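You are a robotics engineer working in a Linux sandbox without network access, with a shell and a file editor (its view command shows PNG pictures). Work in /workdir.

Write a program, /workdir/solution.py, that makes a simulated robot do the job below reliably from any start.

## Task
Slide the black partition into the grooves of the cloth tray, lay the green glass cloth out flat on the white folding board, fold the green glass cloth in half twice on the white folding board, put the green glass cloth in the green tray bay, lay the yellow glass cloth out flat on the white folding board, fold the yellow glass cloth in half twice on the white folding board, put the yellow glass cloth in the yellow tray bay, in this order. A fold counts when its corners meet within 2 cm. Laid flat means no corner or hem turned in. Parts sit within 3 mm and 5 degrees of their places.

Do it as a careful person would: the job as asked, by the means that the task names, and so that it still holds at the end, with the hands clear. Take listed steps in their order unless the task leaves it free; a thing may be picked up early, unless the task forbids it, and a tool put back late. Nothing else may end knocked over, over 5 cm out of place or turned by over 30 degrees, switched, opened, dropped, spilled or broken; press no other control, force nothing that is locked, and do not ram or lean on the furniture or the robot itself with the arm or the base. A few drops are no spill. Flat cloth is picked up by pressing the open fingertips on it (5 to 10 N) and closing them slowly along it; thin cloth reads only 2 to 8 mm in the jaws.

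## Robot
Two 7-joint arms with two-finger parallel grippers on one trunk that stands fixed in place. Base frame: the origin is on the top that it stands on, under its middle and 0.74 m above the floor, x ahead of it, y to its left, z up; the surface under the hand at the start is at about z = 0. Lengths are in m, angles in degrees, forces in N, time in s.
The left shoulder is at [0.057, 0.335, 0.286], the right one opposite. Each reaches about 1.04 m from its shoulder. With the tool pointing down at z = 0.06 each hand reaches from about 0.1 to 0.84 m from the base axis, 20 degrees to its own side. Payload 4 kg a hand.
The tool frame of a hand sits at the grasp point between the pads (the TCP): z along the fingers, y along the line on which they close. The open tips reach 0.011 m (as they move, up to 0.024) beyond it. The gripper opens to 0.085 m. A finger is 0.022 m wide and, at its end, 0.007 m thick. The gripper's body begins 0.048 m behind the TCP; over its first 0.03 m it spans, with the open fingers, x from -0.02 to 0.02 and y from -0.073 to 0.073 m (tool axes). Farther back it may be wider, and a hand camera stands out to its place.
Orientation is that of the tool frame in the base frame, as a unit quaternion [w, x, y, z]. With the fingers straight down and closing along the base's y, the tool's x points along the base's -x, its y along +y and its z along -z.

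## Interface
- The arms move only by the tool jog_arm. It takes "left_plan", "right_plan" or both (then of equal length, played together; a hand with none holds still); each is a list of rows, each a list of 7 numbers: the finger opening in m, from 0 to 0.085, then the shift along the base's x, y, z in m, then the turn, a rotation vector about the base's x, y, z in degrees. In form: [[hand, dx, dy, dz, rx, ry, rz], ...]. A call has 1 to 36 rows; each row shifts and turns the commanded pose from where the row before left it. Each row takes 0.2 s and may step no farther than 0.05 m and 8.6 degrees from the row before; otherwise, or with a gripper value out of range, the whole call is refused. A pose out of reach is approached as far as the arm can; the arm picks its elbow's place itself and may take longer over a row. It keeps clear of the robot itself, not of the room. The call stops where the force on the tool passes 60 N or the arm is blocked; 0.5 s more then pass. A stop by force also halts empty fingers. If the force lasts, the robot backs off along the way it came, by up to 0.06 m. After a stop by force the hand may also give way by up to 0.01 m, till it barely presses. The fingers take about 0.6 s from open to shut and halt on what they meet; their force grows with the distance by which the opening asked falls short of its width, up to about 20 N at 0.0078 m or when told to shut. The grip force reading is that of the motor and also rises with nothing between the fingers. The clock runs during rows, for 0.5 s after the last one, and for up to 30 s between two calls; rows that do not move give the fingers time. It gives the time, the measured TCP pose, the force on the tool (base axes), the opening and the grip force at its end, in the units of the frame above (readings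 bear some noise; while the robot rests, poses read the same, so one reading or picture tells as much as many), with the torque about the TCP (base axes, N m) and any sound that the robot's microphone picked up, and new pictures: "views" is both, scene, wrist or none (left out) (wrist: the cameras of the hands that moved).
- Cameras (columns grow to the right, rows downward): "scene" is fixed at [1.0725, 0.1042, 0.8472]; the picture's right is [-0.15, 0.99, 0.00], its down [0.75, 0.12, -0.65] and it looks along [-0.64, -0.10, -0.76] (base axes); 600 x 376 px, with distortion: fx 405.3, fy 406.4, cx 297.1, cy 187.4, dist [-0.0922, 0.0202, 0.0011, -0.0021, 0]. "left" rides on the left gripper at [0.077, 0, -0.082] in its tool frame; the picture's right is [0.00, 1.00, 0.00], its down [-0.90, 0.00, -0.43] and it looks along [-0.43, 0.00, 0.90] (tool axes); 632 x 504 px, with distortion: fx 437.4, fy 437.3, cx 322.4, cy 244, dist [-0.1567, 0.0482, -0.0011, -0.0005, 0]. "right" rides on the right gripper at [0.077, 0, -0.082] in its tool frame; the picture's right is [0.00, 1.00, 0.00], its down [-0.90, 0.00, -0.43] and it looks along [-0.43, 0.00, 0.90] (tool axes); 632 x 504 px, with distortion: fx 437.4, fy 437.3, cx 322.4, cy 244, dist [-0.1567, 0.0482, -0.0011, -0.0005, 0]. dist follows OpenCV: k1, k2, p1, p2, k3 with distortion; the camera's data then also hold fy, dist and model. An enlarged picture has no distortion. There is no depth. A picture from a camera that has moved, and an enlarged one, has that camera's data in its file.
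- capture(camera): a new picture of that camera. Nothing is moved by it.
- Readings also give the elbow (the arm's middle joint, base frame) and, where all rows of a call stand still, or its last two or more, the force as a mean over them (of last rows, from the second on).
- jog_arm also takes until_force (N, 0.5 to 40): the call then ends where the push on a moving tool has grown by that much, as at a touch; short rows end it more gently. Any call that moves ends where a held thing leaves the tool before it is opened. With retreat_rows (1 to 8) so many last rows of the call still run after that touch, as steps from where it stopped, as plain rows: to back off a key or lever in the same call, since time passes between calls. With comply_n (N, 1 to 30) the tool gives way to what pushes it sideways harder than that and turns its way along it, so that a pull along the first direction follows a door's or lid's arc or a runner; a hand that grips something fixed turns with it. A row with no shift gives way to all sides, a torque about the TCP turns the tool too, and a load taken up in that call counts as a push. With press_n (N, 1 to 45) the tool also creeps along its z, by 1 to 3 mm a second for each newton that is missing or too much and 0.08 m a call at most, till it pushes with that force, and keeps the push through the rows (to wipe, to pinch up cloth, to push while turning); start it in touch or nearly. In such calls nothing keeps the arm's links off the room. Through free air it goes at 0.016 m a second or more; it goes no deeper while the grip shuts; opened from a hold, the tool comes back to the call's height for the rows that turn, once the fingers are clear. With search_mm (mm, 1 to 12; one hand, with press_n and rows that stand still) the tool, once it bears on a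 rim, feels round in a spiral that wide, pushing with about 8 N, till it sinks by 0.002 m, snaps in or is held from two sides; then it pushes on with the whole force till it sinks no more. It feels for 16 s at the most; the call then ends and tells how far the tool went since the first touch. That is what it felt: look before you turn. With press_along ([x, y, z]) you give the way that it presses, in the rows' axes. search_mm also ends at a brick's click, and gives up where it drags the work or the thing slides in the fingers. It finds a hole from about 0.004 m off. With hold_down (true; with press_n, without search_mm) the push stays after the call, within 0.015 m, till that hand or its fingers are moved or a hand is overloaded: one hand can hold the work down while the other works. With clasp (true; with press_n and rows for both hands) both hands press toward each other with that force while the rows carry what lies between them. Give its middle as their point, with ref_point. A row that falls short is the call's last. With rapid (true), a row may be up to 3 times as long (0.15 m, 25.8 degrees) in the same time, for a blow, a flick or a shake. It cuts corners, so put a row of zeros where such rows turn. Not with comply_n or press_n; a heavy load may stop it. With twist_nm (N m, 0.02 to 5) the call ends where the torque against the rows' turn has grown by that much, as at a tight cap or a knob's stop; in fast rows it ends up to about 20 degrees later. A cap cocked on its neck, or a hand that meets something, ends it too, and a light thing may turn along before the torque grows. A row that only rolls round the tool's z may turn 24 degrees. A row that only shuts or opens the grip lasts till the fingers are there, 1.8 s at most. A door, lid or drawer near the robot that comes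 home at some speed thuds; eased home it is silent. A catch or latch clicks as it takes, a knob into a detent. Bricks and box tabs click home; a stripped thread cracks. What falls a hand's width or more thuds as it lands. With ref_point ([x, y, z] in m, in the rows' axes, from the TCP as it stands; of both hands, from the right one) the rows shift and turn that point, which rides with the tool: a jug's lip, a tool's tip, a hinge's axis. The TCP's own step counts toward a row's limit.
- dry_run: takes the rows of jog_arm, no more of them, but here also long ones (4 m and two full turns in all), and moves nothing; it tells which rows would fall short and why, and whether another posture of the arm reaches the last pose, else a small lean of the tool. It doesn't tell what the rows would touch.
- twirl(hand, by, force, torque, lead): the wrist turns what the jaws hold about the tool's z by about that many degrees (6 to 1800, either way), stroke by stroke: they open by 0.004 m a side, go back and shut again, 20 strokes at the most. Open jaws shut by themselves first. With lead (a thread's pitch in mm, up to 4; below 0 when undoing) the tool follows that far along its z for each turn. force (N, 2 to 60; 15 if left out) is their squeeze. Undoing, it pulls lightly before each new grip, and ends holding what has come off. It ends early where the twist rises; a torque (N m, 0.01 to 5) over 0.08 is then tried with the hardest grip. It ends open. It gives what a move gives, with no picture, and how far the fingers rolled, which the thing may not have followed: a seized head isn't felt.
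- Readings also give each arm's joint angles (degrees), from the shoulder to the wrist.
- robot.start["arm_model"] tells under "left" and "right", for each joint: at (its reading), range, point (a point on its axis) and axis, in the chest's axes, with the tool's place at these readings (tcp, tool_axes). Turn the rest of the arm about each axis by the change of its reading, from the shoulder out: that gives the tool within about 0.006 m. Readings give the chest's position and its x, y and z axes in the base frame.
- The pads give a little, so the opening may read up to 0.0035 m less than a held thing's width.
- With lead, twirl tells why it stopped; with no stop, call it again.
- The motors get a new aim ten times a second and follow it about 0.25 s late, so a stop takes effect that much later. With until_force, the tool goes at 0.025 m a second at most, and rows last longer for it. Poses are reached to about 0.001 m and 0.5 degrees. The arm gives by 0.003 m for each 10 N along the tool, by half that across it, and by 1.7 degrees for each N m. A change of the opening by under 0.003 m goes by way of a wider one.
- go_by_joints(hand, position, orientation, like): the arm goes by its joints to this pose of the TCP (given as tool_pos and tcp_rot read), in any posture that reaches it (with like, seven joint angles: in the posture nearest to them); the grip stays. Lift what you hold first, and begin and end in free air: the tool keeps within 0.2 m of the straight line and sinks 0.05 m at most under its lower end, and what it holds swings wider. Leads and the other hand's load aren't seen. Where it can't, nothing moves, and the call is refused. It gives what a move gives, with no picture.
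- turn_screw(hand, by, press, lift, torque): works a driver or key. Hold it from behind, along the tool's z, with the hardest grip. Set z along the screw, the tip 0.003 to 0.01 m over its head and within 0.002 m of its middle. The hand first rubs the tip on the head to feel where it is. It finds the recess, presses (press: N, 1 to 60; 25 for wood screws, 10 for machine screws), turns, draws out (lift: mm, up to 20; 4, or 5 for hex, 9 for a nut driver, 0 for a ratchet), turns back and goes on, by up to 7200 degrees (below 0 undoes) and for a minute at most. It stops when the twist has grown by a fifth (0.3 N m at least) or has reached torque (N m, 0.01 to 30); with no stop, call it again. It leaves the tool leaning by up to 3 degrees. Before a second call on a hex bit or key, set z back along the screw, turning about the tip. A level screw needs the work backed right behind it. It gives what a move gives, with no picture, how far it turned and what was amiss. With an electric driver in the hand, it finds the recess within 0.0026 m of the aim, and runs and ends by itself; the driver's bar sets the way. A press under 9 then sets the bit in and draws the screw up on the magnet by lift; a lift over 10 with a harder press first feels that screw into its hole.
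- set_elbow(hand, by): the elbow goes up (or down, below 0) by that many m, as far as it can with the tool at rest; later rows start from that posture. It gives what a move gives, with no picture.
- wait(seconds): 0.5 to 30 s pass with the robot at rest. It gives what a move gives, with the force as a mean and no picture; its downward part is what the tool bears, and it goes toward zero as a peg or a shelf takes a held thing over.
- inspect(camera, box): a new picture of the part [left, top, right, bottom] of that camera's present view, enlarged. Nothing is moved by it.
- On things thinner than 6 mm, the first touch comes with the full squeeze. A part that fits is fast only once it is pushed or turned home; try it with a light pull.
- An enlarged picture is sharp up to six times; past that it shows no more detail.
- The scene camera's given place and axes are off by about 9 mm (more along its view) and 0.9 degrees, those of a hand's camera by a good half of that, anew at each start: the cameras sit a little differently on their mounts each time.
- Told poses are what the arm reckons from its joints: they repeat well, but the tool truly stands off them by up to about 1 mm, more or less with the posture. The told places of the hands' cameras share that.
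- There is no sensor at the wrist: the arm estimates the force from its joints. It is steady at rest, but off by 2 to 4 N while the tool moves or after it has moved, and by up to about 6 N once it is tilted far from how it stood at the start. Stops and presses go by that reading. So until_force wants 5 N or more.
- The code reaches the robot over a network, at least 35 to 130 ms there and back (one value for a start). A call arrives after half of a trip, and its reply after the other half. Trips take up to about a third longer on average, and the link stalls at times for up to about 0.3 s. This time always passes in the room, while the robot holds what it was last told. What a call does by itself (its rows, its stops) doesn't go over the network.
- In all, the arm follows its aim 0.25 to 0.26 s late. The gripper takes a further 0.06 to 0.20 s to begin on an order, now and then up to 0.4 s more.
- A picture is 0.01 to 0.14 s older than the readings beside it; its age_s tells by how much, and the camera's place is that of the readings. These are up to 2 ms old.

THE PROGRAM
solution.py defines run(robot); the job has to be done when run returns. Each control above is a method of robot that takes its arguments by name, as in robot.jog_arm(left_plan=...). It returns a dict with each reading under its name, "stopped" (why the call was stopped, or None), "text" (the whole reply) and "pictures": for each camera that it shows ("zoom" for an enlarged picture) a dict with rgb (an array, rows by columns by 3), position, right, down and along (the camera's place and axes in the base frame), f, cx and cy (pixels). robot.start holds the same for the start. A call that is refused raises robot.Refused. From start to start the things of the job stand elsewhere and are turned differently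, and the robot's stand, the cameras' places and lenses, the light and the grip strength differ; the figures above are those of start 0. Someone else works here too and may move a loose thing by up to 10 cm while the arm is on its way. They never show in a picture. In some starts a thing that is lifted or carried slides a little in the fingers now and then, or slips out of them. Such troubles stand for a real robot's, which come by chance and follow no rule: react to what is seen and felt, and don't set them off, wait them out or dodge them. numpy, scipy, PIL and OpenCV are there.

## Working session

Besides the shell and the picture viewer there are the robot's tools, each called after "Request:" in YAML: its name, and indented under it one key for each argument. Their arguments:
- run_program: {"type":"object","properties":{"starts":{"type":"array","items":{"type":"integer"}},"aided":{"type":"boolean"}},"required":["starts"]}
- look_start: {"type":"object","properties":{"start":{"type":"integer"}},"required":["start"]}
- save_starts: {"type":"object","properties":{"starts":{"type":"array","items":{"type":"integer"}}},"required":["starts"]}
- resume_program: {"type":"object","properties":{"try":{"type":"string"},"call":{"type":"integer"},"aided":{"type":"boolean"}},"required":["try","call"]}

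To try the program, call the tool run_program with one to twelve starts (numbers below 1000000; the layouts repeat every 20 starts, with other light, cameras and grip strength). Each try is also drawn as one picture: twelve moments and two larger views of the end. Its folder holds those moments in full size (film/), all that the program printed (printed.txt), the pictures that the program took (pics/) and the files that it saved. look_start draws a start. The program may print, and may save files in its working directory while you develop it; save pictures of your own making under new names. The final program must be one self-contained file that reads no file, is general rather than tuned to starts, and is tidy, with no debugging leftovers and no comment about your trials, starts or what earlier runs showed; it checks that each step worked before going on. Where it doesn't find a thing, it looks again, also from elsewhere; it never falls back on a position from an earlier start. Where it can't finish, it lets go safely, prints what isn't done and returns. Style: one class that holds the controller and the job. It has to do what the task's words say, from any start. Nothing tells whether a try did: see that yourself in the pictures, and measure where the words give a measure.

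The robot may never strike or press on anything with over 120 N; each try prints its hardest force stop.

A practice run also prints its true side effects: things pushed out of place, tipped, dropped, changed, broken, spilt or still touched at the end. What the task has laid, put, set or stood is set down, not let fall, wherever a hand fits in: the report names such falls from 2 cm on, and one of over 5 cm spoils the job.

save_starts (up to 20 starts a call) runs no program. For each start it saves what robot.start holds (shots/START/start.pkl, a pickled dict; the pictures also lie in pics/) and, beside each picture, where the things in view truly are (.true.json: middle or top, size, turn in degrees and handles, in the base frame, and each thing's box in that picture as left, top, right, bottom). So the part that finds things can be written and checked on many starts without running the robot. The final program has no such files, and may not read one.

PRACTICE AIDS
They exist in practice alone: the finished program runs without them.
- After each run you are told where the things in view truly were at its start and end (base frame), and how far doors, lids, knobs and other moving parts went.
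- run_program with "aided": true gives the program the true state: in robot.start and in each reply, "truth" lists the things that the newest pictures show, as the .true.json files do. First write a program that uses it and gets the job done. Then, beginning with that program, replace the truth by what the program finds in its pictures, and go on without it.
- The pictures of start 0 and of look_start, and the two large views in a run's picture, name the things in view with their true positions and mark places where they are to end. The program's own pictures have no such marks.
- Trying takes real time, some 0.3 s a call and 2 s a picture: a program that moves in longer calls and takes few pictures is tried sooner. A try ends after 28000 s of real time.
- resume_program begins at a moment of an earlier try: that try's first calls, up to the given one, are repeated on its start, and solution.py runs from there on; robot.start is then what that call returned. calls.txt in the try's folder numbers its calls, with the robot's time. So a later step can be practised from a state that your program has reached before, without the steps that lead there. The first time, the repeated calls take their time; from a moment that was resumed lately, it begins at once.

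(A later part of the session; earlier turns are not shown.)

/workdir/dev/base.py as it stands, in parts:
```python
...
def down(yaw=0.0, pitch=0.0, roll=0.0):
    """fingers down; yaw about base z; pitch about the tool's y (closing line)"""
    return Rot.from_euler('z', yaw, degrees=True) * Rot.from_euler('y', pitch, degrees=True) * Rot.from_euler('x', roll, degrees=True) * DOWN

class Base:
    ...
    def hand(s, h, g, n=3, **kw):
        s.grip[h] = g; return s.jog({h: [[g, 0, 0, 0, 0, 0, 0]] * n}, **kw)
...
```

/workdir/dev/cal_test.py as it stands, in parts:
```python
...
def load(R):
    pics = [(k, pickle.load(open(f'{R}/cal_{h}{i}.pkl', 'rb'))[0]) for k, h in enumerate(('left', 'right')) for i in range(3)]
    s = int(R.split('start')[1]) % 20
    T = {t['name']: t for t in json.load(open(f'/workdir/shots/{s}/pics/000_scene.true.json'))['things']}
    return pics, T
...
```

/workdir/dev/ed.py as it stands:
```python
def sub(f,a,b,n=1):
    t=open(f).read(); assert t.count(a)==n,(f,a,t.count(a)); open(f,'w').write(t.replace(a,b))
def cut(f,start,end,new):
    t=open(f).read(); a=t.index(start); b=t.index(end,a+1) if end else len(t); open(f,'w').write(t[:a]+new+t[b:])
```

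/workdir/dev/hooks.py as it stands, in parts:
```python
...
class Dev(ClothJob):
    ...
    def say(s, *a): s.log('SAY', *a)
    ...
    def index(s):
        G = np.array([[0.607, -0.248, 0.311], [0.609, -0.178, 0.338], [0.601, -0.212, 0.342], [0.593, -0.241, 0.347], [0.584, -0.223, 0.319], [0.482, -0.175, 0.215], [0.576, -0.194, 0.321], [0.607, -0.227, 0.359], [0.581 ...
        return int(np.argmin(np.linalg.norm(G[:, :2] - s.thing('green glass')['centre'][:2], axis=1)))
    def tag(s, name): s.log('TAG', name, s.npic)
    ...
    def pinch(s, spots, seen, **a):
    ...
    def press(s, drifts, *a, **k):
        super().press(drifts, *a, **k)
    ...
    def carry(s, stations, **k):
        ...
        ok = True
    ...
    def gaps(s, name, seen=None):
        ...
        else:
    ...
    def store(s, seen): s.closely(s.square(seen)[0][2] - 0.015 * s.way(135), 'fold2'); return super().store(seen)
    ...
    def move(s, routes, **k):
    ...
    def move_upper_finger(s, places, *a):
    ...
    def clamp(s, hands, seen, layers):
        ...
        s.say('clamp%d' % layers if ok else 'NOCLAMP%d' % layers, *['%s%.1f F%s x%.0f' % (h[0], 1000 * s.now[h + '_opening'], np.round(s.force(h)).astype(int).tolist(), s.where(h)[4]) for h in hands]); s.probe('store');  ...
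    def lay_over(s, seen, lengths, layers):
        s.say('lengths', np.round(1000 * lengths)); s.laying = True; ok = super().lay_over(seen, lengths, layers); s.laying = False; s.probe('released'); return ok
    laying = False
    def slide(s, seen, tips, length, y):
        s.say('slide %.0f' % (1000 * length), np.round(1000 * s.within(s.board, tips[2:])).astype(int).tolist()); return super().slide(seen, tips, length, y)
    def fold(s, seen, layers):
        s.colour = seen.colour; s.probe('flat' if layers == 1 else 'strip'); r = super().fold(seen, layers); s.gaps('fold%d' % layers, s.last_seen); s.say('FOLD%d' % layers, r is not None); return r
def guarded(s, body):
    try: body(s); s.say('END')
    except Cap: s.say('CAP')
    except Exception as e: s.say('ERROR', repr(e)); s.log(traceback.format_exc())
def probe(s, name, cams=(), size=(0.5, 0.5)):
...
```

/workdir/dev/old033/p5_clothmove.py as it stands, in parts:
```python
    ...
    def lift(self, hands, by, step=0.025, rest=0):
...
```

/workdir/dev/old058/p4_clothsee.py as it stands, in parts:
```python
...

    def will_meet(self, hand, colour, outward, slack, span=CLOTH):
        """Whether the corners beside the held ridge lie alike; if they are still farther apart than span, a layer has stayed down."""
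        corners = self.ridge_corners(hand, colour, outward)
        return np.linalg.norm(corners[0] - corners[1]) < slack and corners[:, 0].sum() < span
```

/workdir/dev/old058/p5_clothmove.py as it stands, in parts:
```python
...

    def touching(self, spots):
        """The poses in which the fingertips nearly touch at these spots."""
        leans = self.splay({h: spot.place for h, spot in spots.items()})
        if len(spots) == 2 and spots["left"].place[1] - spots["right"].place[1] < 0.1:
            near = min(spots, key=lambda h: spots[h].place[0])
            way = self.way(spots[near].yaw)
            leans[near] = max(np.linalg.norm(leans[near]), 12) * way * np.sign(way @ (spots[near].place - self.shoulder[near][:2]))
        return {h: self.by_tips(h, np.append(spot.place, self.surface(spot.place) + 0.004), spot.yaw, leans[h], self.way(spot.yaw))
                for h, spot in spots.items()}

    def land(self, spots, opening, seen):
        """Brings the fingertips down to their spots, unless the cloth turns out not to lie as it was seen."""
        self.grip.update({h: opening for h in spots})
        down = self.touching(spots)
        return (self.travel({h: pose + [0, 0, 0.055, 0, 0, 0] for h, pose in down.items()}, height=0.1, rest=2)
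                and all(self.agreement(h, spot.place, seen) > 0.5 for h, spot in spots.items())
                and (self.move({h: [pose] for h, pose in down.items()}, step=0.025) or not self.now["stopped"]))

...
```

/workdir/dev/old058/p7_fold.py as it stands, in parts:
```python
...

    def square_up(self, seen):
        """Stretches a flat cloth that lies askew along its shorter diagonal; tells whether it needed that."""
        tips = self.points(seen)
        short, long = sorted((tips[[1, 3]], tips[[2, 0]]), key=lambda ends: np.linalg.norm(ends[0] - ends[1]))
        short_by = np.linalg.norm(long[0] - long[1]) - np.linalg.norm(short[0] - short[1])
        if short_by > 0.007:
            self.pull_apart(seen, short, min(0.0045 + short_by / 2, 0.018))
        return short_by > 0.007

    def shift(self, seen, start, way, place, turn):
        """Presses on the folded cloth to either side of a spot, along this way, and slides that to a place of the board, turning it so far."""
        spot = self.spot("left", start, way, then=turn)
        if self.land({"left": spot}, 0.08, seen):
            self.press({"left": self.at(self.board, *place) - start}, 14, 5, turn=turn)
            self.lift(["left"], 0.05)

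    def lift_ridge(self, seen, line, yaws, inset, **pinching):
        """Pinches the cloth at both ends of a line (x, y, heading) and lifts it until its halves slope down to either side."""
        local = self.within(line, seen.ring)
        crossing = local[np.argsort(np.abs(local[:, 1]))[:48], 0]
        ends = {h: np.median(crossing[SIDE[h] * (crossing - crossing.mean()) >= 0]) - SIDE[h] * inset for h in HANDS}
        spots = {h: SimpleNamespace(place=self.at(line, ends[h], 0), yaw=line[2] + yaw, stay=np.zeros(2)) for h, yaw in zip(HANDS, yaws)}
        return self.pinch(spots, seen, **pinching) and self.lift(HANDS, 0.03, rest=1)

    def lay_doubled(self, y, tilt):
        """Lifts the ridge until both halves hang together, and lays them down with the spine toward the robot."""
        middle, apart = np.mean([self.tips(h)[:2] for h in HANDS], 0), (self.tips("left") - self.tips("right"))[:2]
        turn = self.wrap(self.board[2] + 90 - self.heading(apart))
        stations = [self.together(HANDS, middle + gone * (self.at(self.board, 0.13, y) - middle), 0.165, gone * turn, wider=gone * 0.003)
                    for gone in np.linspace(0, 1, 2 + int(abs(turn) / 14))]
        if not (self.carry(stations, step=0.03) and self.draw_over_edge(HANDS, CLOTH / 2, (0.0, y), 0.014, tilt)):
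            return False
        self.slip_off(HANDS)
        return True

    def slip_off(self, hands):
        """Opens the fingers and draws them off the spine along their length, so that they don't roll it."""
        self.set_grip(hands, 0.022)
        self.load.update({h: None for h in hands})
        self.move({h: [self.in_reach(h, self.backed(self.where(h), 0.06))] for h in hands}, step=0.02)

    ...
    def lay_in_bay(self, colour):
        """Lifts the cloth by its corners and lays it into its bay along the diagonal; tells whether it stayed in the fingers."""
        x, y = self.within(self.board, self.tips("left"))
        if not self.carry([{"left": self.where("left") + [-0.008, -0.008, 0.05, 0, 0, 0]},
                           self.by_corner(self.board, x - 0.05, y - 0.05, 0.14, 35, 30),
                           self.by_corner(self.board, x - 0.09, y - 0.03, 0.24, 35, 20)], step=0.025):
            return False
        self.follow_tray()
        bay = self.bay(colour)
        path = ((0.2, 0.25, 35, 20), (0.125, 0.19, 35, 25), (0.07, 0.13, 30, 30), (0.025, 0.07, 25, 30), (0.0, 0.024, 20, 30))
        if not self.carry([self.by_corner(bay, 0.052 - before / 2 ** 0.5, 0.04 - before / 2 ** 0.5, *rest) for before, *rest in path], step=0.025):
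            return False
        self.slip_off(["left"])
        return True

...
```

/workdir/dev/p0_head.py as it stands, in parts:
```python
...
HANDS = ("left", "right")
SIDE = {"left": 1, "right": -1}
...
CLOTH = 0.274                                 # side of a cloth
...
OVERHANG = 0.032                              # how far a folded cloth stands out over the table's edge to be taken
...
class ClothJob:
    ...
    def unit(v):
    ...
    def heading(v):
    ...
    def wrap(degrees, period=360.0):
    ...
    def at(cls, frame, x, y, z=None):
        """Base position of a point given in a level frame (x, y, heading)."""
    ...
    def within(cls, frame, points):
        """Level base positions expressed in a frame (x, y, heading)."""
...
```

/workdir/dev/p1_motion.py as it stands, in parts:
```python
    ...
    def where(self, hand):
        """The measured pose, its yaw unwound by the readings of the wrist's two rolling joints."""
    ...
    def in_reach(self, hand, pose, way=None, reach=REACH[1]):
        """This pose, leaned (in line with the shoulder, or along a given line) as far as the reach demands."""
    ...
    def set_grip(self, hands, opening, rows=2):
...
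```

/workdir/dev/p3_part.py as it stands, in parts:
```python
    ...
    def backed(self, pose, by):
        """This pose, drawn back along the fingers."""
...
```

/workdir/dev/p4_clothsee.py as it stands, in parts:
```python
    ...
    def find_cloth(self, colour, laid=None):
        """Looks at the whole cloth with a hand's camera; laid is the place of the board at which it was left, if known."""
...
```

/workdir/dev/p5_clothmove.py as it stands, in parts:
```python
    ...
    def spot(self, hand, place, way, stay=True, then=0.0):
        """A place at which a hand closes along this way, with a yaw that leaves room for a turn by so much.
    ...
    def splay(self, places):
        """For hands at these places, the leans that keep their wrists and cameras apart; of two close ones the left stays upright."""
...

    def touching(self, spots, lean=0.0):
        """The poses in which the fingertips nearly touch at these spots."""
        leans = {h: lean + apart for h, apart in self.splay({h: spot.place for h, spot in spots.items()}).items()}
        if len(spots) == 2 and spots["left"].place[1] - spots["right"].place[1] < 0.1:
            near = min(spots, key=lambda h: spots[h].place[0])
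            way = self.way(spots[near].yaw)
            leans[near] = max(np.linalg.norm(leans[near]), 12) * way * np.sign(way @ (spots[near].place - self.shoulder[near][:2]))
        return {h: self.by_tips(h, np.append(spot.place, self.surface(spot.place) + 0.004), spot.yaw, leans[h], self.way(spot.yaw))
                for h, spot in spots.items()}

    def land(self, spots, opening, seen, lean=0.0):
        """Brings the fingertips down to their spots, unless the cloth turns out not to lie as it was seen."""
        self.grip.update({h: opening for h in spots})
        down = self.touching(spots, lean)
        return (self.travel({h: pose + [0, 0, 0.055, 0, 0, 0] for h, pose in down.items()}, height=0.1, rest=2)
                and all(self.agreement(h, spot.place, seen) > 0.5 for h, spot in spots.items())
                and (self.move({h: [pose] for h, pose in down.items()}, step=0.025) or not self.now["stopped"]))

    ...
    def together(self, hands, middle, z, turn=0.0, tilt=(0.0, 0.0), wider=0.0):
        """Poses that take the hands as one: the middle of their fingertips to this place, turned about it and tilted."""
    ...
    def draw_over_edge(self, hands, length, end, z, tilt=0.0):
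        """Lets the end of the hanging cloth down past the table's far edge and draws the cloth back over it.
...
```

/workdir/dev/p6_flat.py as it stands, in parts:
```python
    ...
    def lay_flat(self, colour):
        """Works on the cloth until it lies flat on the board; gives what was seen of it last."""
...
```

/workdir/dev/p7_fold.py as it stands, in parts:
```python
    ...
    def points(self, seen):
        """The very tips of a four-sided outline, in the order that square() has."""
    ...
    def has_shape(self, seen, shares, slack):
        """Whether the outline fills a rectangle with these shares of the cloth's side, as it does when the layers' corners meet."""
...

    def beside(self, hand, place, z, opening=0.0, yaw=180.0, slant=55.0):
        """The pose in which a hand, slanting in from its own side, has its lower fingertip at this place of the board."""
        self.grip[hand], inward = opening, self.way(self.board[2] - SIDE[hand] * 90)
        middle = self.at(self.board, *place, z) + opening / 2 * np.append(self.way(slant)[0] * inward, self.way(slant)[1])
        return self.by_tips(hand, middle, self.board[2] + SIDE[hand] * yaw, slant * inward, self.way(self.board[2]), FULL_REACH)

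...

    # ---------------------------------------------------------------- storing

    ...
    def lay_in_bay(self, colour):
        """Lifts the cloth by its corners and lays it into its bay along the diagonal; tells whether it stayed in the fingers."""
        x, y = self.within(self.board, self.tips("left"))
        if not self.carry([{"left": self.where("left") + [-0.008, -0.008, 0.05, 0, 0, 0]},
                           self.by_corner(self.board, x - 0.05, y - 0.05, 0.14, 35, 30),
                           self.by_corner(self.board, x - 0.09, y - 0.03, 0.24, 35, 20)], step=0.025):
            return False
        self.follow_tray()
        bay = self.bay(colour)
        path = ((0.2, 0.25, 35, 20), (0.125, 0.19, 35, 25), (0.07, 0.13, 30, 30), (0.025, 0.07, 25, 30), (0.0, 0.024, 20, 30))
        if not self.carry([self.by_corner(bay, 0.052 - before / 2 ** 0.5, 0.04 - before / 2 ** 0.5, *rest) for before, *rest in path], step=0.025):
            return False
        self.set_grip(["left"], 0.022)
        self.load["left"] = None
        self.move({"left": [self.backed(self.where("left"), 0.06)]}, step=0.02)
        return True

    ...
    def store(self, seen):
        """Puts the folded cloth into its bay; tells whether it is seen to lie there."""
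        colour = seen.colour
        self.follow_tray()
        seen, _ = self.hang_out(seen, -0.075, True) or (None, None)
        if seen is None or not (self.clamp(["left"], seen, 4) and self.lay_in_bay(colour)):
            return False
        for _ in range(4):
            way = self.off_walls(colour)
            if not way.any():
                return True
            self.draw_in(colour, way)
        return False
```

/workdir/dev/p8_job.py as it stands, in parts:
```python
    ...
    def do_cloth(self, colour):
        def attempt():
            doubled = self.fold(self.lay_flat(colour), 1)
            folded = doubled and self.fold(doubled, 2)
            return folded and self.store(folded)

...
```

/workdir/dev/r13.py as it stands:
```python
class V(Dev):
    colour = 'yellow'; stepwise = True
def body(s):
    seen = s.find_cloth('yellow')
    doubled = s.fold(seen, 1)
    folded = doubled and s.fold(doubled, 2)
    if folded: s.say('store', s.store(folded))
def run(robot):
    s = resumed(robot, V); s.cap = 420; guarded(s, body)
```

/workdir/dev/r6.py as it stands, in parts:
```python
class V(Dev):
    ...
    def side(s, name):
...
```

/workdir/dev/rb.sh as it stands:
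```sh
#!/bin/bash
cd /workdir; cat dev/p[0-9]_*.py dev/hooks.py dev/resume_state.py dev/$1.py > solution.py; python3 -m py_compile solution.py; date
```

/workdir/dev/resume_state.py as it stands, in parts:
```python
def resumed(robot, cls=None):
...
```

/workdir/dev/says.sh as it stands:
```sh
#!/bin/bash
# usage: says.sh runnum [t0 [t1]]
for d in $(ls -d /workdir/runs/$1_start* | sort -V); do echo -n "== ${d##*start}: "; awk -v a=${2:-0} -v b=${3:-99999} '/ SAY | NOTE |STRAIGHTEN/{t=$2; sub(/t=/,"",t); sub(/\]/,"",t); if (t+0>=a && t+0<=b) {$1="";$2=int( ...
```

```bash
cd /workdir/dev; ./says.sh 059 | tr ';' '\n' | cut -c1-200 | head -80; python3 tags2.py 7 280 look,hung,zoomfold2 0 9999 059_start130
```

```text
== 130:  231 y 0.99/1.0 [270 275 272 275] [2 1 1 3] [0.6 1. 1. 1. ] in [-4, -4, -4, -2]
 231 P flat 0:(149 -132 6) 1:(134 144 7) 2:(-148 137 6) 3:(-128 -135 6) |
 231 slide 278 [[-147, 136], [-129, -135]]
 246 y 0.97/1.0 [267 270 270 272] [2 0 1 3] [0.8 1. 1. 1. ] in [-9, -7, -3, -1]
 246 slide 278 [[-64, 101], [-33, -167]]
 260 y 0.90/0.99 [268 251 273 242] [2 2 1 3] [1. 1. 1. 1.] in [-29, -20, -4, -2]
 260 P store 0:(243 -162 -22) 1:(237 114 -12) 2:(-41 111 6) 3:(-27 -162 6) |
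 260 tips [[215, -159], [220, 109], [-39, 110], [-26, -163]]
 269 P store 0:(249 -154 26) 1:(239 107 24) 2:(-41 111 6) 3:(-27 -162 6) | l(236 64 39)o85.2 r(236 -112 39)o85.2
 272 P store 0:(251 -155 19) 1:(240 107 17) 2:(-40 111 6) 3:(-27 -162 6) | l(236 88 4)o1.5 r(236 -136 6)o2.0
 272 clamp1 l1.5 F[2, 0, -1] x-0 r2.0 F[-3, 0, 2] x-0
 272 P store 0:(251 -155 19) 1:(240 107 17) 2:(-40 111 6) 3:(-27 -162 6) | l(236 88 4)o1.5 r(236 -136 6)o2.0
 272 lengths [280. 275.]
 280 F [[2, 0, 0], [-1, 2, 4]]
 280 P laid 0:(-25 -145 37) 1:(-34 95 37) 2:(-35 113 6) 3:(-40 -161 6) | l(-30 83 17)o1.5 r(-11 -135 16)o2.0
 281 P store 0:(-17 -147 45) 1:(-32 92 41) 2:(-35 113 6) 3:(-41 -159 6) | l(-30 77 20)o13.6 r(-11 -129 18)o13.9
 284 P released 0:(-32 -167 10) 1:(-42 108 6) 2:(-35 113 6) 3:(-41 -160 7) | l(-30 114 70)o13.6 r(-11 -164 71)o13.9
 287 y 0.49/0.52
 287 fold1 [141 285] [[9, -7, 3], [7, 5, 0]]
 287 FOLD1 True
 287 P strip 0:(-32 -167 10) 1:(-42 108 6) 2:(-35 113 6) 3:(-41 -160 7) |
 287 slide 277 [[-41, -161], [86, -170]]
 303 y 0.46/0.52
 303 slide 277 [[-30, -15], [-28, -138]]
 317 y 0.46/0.52
 317 slide 277 [[-31, -15], [-28, -139]]
 330 y 0.46/0.52
 330 slide 277 [[-30, -15], [-28, -139]]
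 343 y 0.46/0.52
 343 fold2 [139 270] max 274 [[135, 4, -13], [133, 10, -7], [-131, -3, 8], [-137, -13, 11]]
 343 FOLD2 False
 343 END
```

View /workdir/pics/m.png

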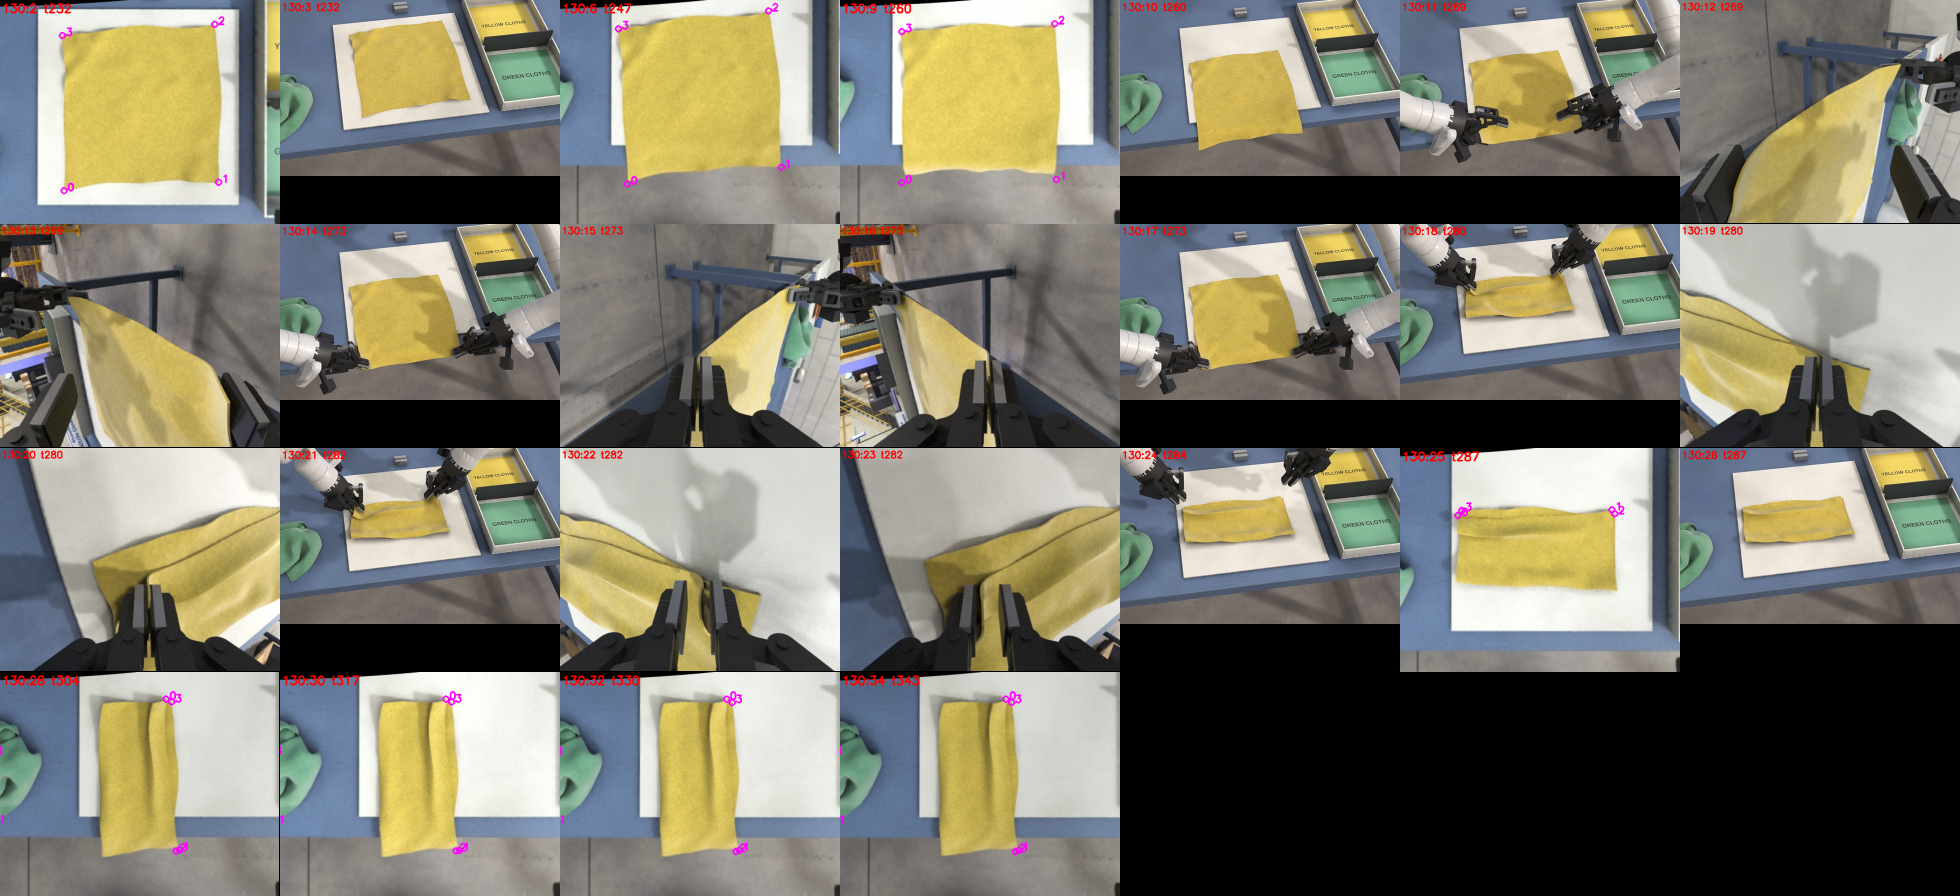

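```bash
cd /workdir/dev; for s in 312 313 314 315 316 317 318 319 320 321 322 323; do echo "== $s"; grep -h " SAY " ../runs/054_start$s/log.txt | awk '{t=$2; sub(/t=/,"",t); sub(/\]/,"",t); $1="";$2=int(t); print}' | sed 's/ SAY//' | awk '/P flat/{f=1} f&&/diag|mis |fold1|MISS/{print} /fold1/{f=0} /^ *[0-9]+ [gy] 0\.[0-7]/{f=0}' | cut -c1-70 | tr -s ' ' | tr '\n' ';'; echo; done
```

```text
== 312

== 313
 536 diag 2.8; 549 mis l [ 0.1 -6. ] span 191; 549 mis r [-0.7 -0.4] span 187;
== 314
 199 diag -6.5; 212 mis l [3.5 4.4] span 185; 212 mis r [0.6 2.4] span 193; 475 diag -16.8; 504 mis l [ 6.1 -5.8] span 183; 504 mis r [29.6 -4.8] span 165; 593 diag -10.8; 622 mis l [ 3.2 -7.2] span 183; 622 mis r [29.4 -3.5] span 170; 663 diag -6.9; 676 mis l [4. 1.9] span 182; 676 mis r [-1.3 2.1] span 197;
== 315

== 316
 329 diag -18.7; 359 mis l [ 0.4 -0.4] span 186; 359 mis r [0.1 0.9] span 189; 629 diag -14.2; 654 mis l [4.3 1.4] span 196; 654 mis r [6.5 0.4] span 191;
== 317
 198 diag -8.5; 223 mis l [-1.6 2.4] span 187; 223 mis r [1.4 3.7] span 189; 366 diag -13.5; 391 mis l [-6.6 -1.1] span 182; 391 mis r [3. 0.1] span 189;
== 318
 579 diag -10.2; 603 mis l [35. -8.8] span 160; 670 diag -13.4; 698 mis l [39. -5.9] span 158; 717 MISS l2.3 r0.0; 738 MISS l2.3 r1.5; 761 diag -23.9; 784 mis l [36.2 -3. ] span 159;
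== 319

== 320
 669 diag 9.2; 695 mis l [-3.3 3.1] span 192; 695 mis r [-0.1 -2.1] span 191;
== 321
 612 diag 6.2; 629 mis l [-0.1 -6.1] span 192; 629 mis r [ 2.7 -9.5] span 191;
== 322
 281 diag 11.1; 305 mis l [-0.5 2.4] span 193; 305 mis r [-5.8 -1.4] span 187; 690 diag 8.3; 720 mis l [-10.4 0.3] span 186; 720 mis r [3.4 1.7] span 188;
== 323
 370 diag -4.4; 383 mis l [-2.4 4.8] span 182; 383 mis r [0.9 2. ] span 186; 709 diag -11.5; 733 mis l [-2.1 1.4] span 179; 733 mis r [5.6 1.9] span 192;
```

```bash
cd /workdir/dev; mkdir -p old059; cp p[0-9]_*.py hooks.py old059/; cp old058/p4_clothsee.py .; cat > /tmp/x.py <<'EOF'
from ed import *
sub('p4_clothsee.py', '''    def will_meet(self, hand, colour, outward, slack, span=CLOTH):
        """Whether the corners beside the held ridge lie alike; if they are still farther apart than span, a layer has stayed down."""
        corners = self.ridge_corners(hand, colour, outward)
        return np.linalg.norm(corners[0] - corners[1]) < slack and corners[:, 0].sum() < span
''', '''    def will_meet(self, hand, colour, outward):
        """Whether the corners beside the held ridge lie alike."""
        return np.linalg.norm(np.subtract(*self.ridge_corners(hand, colour, outward))) < 0.011
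''')
sub('p5_clothmove.py', '''    def touching(self, spots, lean=0.0):
        """The poses in which the fingertips nearly touch at these spots."""
        leans = {h: lean + apart for h, apart in self.splay({h: spot.place for h, spot in spots.items()}).items()}
''', '''    def touching(self, spots):
        """The poses in which the fingertips nearly touch at these spots."""
        leans = self.splay({h: spot.place for h, spot in spots.items()})
''')
sub('p5_clothmove.py', 'def land(self, spots, opening, seen, lean=0.0):', 'def land(self, spots, opening, seen):')
sub('p5_clothmove.py', 'down = self.touching(spots, lean)', 'down = self.touching(spots)')
cut('p7_fold.py', '    def slide(', '    def beside(', '''    def square_up(self, seen):
        """Stretches a flat cloth that lies askew along its shorter diagonal; gives the cloth as it then lies."""
        tips = self.points(seen)
        short, long = sorted((tips[[1, 3]], tips[[2, 0]]), key=lambda ends: np.linalg.norm(ends[0] - ends[1]))
        short_by, way = np.linalg.norm(long[0] - long[1]) - np.linalg.norm(short[0] - short[1]), self.unit(short[0] - short[1])
        if short_by < 0.007:
            return seen
        spots = {h: SimpleNamespace(place=end - SIDE[h] * 0.035 * way, yaw=SIDE[h] * 90) for h, end in zip(HANDS, short)}
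        if self.land(spots, 0.0, seen):
            by = min(0.0045 + short_by / 2, 0.018)
            self.press({h: SIDE[h] * way * by for h in HANDS}, 2 + int(by / 0.005), 10)
            self.lift(HANDS, 0.04)
        return self.find_cloth(seen.colour)

    def lift_ridge(self, seen):
        """Pinches the flat cloth at the middle of its left and its right hem and lifts it until its halves slope down to either side."""
        tips = self.points(seen)
        left, right = tips[[1, 2]].mean(0), tips[[0, 3]].mean(0)
        line = np.array([*(left + right) / 2, self.heading(left - right)])
        local = self.within(line, seen.ring)
        crossing = local[np.argsort(np.abs(local[:, 1]))[:48], 0]
        ends = {h: np.median(crossing[SIDE[h] * (crossing - crossing.mean()) >= 0]) - SIDE[h] * 0.011 for h in HANDS}
        spots = {h: SimpleNamespace(place=self.at(line, ends[h], 0), yaw=line[2] + yaw, stay=np.zeros(2)) for h, yaw in zip(HANDS, (0, -180))}
        return self.pinch(spots, seen, gathered=0.006, force=9) and self.lift(HANDS, 0.03, rest=1)

    def slip_off(self, hands):
        """Opens the fingers and draws them off the cloth along their length, so that they don't roll it."""
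        self.set_grip(hands, 0.022)
        self.load.update({h: None for h in hands})
        self.move({h: [self.in_reach(h, self.backed(self.where(h), 0.06))] for h in hands}, step=0.02)

    def fold_once(self, seen):
        """Lifts the flat cloth by its middle until both halves hang together, and lays them down with the spine toward the robot.

        Gives the doubled cloth as seen, or None."""
        if not (self.has_shape(seen, (1, 1), 0.04) and self.lift_ridge(seen)):
            return None
        middle, apart = np.mean([self.tips(h)[:2] for h in HANDS], 0), (self.tips("left") - self.tips("right"))[:2]
        if not all(self.will_meet(h, seen.colour, SIDE[h] * apart) for h in HANDS):
            return None
        turn = self.wrap(self.board[2] + 90 - self.heading(apart))
        stations = [self.together(HANDS, middle + gone * (self.at(self.board, 0.13, 0) - middle), 0.165, gone * turn, wider=gone * 0.003)
                    for gone in np.linspace(0, 1, 2 + int(abs(turn) / 14))]
        if not (self.carry(stations, step=0.03) and self.draw_over_edge(HANDS, CLOTH / 2, (0, 0), 0.014, 30)):
            return None
        self.slip_off(HANDS)
        seen = self.find_cloth(seen.colour, (0.05, 0))
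        return seen if self.has_shape(seen, (0.53, 1), (0.022, 0.03)) else None

    def hang_out(self, seen, quarters, hands):
        """Presses on the folded cloth, turns it by so many quarters and slides it until its far end stands out over the table's edge.

        What counts are the sides of these hands. Gives the cloth as it is then seen and the lengths of its left and right side, or None."""
        sides, tips = [HANDS.index(h) for h in hands], np.roll(self.points(seen), quarters, 0)
        lengths = np.linalg.norm(tips[[1, 0]] - tips[[2, 3]], axis=1)
        length = lengths[sides].mean()
        for _ in range(4):
            along = self.unit(tips[0] + tips[1] - tips[2] - tips[3])
            behind, turn = min(length / 2, length - 0.09), self.wrap(self.board[2] - self.heading(along))
            start = tips[2:].mean(0) + (behind + (tips[2:][sides].mean(0) - tips[2:].mean(0)) @ along) * along
            if self.land({"left": self.spot("left", start, self.way(self.heading(along) + 90), then=turn)}, 0.08, seen):
                drift = self.at(self.board, self.edge + OVERHANG - length + behind, -0.075) - start
                self.press({"left": drift}, 3 + int(max(abs(turn) / 8, np.linalg.norm(drift) / 0.014)), 5, turn=turn)
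                self.lift(["left"], 0.05)
                quarters = 0
            cover, seen = seen.cover, self.find_cloth(seen.colour, (self.edge + OVERHANG - length / 2, -0.075))
            if not 0.7 < seen.cover / cover < 1.3:
                return None
            tips = np.roll(self.points(seen), quarters, 0)
            near = self.within(self.board, tips[2:])
            if not quarters and abs(near[sides, 0].mean() + length - self.edge - OVERHANG) < 0.006 and abs(near[:, 1].mean() + 0.075) < 0.03:
                return seen, lengths
        return None

''')
cut('p7_fold.py', '    def lay_over(', '    # ---------------------------------------------------------------- storing', '''    def lay_over(self, seen, lengths):
        """Carries the clamped end of the doubled cloth, whose sides are so long, over to its near end and lets go."""
        tips, starts = self.within(self.board, self.points(seen)), {h: self.within(self.board, self.tips(h)) for h in HANDS}
        aside = np.mean(tips[2:, 1] - tips[:2, 1])
        ends = {h: np.array([2 * x + length - starts[h][0] + 0.009, starts[h][1] + aside]) for h, x, length in zip(HANDS, tips[2:, 0], lengths)}
        arc = ((0.03, 0.03, 170, 55), (0.2, 0.062, 140, 55), (0.45, 0.104, 95, 55), (0.68, 0.098, 60, 52), (0.85, 0.068, 35, 48),
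               (0.96, 0.036, 15, 45), (1, 0.021, 5, 45))
        if not self.carry([{h: self.beside(h, start + gone * (ends[h] - start) - [0, SIDE[h] * 0.006 * self.way(yaw)[1]], z, 0.0, yaw, slant)
                            for h, start in starts.items()} for gone, z, yaw, slant in arc], step=0.018, rest=1):
            return False
        self.move_upper_finger(ends, 0.021, 0.014, 5, 45)
        self.load.update({h: None for h in HANDS})
        self.move({h: [self.beside(h, end + [0, SIDE[h] * out], z, 0.014, 5, 45) for out, z in ((0.03, 0.023), (0.042, 0.06))]
                   for h, end in ends.items()}, step=0.012)
        return True

    def fold_twice(self, seen):
        """Takes one end of the doubled cloth at the table's edge and lays it on the other; gives the folded cloth as seen, or None."""
        seen, lengths = self.hang_out(seen, 1, HANDS) or (None, None)
        if seen is None or not (self.clamp(HANDS, seen, 2) and self.lay_over(seen, lengths)):
            return None
        seen = self.find_cloth(seen.colour, (0.04, -0.075))
        return seen if self.has_shape(seen, (0.52, 0.52), 0.025) else None

''')
sub('p7_fold.py', '''        self.set_grip(["left"], 0.022)
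        self.load["left"] = None
        self.move({"left": [self.backed(self.where("left"), 0.06)]}, step=0.02)
''', '''        self.slip_off(["left"])
''')
sub('p7_fold.py', 'self.hang_out(seen, -0.075, True)', 'self.hang_out(seen, -1, ["left"])')
sub('p8_job.py', '''self.fold(self.lay_flat(colour), 1)
            folded = doubled and self.fold(doubled, 2)''', '''self.fold_once(self.square_up(self.lay_flat(colour)))
            folded = doubled and self.fold_twice(doubled)''')
s = open('hooks.py').read()
def drop(start, end):
    global s
    a = s.index(start); b = s.index(end, a + 1); s = s[:a] + s[b:]
drop('    def lay_over(s, seen', 'def guarded(')
s = s.replace('def guarded(', '''    def lay_over(s, seen, lengths):
        s.say('lengths', np.round(1000 * lengths)); s.laying = True; ok = super().lay_over(seen, lengths); s.laying = False; s.probe('released'); return ok
    laying = False
    def hang_out(s, *a):
        r = super().hang_out(*a)
        if r is None: s.say('NOHANG')
        return r
    def ridge_corners(s, hand, *a):
        r = super().ridge_corners(hand, *a); s.tag('ridge'); s.say('mis', hand[0], np.round((r[0] - r[1]) * 1000, 1), 'span %.0f' % (1000 * r[:, 0].sum())); return r
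    def square_up(s, seen):
        s.colour = seen.colour; s.probe('flat'); t = s.points(seen); s.say('diag %.1f' % (1000 * (np.linalg.norm(t[1] - t[3]) - np.linalg.norm(t[0] - t[2])))); return super().square_up(seen)
    def fold_once(s, seen):
        r = super().fold_once(seen); s.say('FOLD1', r is not None)
        if r is not None: s.gaps('fold1', r)
        return r
    def fold_twice(s, seen):
        r = super().fold_twice(seen); s.gaps('fold2', s.last_seen); s.say('FOLD2', r is not None); return r
def guarded(''')
open('hooks.py', 'w').write(s)
open('r13.py', 'w').write('''class V(Dev):
    colour = 'yellow'; stepwise = True
def body(s):
    seen = s.find_cloth('yellow')
    doubled = s.fold_once(s.square_up(seen))
    folded = doubled and s.fold_twice(doubled)
    if folded: s.say('store', s.store(folded))
def run(robot):
    s = resumed(robot, V); s.cap = 420; guarded(s, body)
''')
EOF
PYTHONPATH=. python3 /tmp/x.py; ./rb.sh r13; python3 tags2.py 6 320 look,ridge 470 630 054_start314; cp ../pics/m.png ../pics/m1.png;  python3 tags2.py 6 320 look,ridge 570 790 054_start318;
```

```text
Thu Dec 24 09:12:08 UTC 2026
```

Request:
resume_program:
  try: "038_start130"
  call: 137
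  aided: true

```text
start 130: the program ran to its end; ended at 368 s after 94 calls; force stops 0; side effects: none; picture: runs/060_start130/film.png
truly, at the start (base frame, m): partition middle [0.27, 0.13, 0.03], turned 90.0 degrees; green glass cloth middle [0.563, -0.243, 0.016], its own corners [[0.557, -0.265, 0.001], [0.67, -0.226, 0.001], [0.556, -0.242, 0.003], [0.548, -0.232, 0.003]], 35% lying open; white folding board top [0.485, 0.105, 0.005], turned 90.0 degrees; green tray bay top [0.564, 0.415, 0.004], turned 90.0 degrees; yellow glass cloth middle [0.297, -0.211, 0.014], its own corners [[0.212, -0.188, 0.003], [0.322, -0.142, 0.001], [0.221, -0.256, 0.001], [0.202, -0.173, 0.001]], 30% lying open; yellow tray bay top [0.376, 0.415, 0.004], turned 90.0 degrees; cloth tray middle [0.47, 0.415, 0.018], turned 90.0 degrees
truly, at the end (base frame, m): partition middle [0.472, 0.415, 0.034], turned 90.0 degrees; green glass cloth middle [0.563, -0.243, 0.016], its own corners [[0.557, -0.265, 0.001], [0.67, -0.226, 0.001], [0.556, -0.242, 0.003], [0.548, -0.232, 0.003]], 35% lying open; white folding board top [0.485, 0.105, 0.005], turned 90.0 degrees; green tray bay top [0.567, 0.414, 0.004], turned 90.0 degrees; yellow glass cloth middle [0.376, 0.434, 0.012], its own corners [[0.452, 0.489, 0.011], [0.449, 0.492, 0.01], [0.452, 0.487, 0.005], [0.443, 0.469, 0.012]], 27% lying open; yellow tray bay top [0.379, 0.415, 0.004], turned 90.0 degrees; cloth tray middle [0.473, 0.415, 0.018], turned 90.0 degrees; box of nitrile gloves middle [0.02, 0.52, 0.033], turned 85.0 degrees
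```

```bash
cd /workdir/dev; ./says.sh 060 | tr ';' '\n' | cut -c1-200 | head -80; cp ../pics/m.png ../pics/m2.png; python3 tags2.py 7 280 look,hung,zoomfold2 0 9999 060_start130
```

```text
== 130:  231 y 0.99/1.0 [271 275 271 275] [1 1 1 3] [0.6 1. 1. 1. ] in [-4, -4, -4, -1]
 231 P flat 0:(149 -132 6) 1:(134 144 7) 2:(-148 137 6) 3:(-128 -135 6) |
 231 diag -14.9
 243 y 0.95/0.99 [271 272 271 273] [1 2 0 4] [0.6 0.8 0.9 0.8] in [-4, -4, -3, -1]
 259 pinch l2.4 r2.4
 261 mis l [-9.3 1.3] span 180
 261 mis r [4.1 5.5] span 191
 274 STRAIGHTEN go_ r
 279 y 0.49/0.52
 279 FOLD1 True
 279 fold1 [141 284] [[5, -10, 1], [1, -4, 6]]
 293 y 0.46/0.52
 293 P store 0:(245 -16 -14) 1:(-27 -0 13) 2:(-31 -0 7) 3:(236 -23 -13) |
 293 tips [[222, -154], [227, -21], [-31, -1], [-45, -124]]
 302 P store 0:(250 -23 26) 1:(-27 -0 13) 2:(-31 -0 7) 3:(240 -27 20) | l(236 -67 39)o85.7 r(236 -107 38)o85.7
 305 P store 0:(251 -23 21) 1:(-27 -0 13) 2:(-31 -0 7) 3:(240 -28 16) | l(236 -46 5)o2.4 r(236 -129 6)o2.4
 305 clamp2 l2.4 F[2, -1, 1] x0 r2.4 F[-2, 2, 3] x-0
 305 P store 0:(251 -23 21) 1:(-27 -0 13) 2:(-31 -0 7) 3:(240 -28 16) | l(236 -46 5)o2.4 r(236 -129 6)o2.4
 305 lengths [282. 279.]
 312 F [[0, -4, -1], [-1, 4, 0]]
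 312 P laid 0:(-20 -4 41) 1:(-28 2 13) 2:(-33 1 6) 3:(-14 -9 37) | l(-7 -23 22)o2.7 r(-37 -101 22)o2.4
 314 P store 0:(-24 -3 42) 1:(-29 1 12) 2:(-33 -1 6) 3:(-17 -11 38) | l(-5 -25 26)o13.6 r(-38 -98 25)o14.5
 316 P released 0:(-43 -11 9) 1:(-42 -18 9) 2:(-37 -10 6) 3:(-28 -15 11) | l(-6 18 66)o13.6 r(-37 -140 65)o14.5
 319 y 0.25/0.28
 319 fold2 [145 146] max 16 [[1, 4, -3], [-6, 3, 0], [-5, -5, 0], [10, -2, 2]]
 319 FOLD2 True
 338 y 0.22/0.26
 338 P store 0:(239 1 -9) 1:(234 -1 -6) 2:(237 -5 -16) 3:(241 -17 -6) |
 338 tips [[252, -135], [230, -4], [122, -3], [119, -143]]
 347 P store 0:(243 -6 26) 1:(236 -7 23) 2:(243 -10 17) 3:(243 -21 17) | l(237 -51 39)o85.2
 350 P store 0:(247 -7 22) 1:(239 -9 20) 2:(245 -16 14) 3:(247 -22 12) | l(238 -28 7)o4.1
 350 clamp4 l4.1 F[3, -1, 2] x0
 350 P store 0:(247 -7 22) 1:(239 -9 20) 2:(245 -16 14) 3:(247 -22 12) | l(238 -28 7)o4.1
 350 clamped 4.1
 350 P store 0:(247 -7 22) 1:(239 -9 20) 2:(245 -16 14) 3:(247 -22 12) | l(238 -28 7)o4.1
 350 clamp max 18 [[2, -8, -5], [0, -3, -3], [-6, 5, 3], [2, 7, 5]]
 364 lay_in_bay True
 367 P bay 0:(-33 385 11) 1:(-36 388 10) 2:(-33 383 5) 3:(-42 365 12) |
 367 bay max 24 [[3, 3, -4], [0, 8, 1], [3, 5, 1], [-6, -15, 3]]
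 367 walls [0. 0.]
 367 store True
 367 END
```

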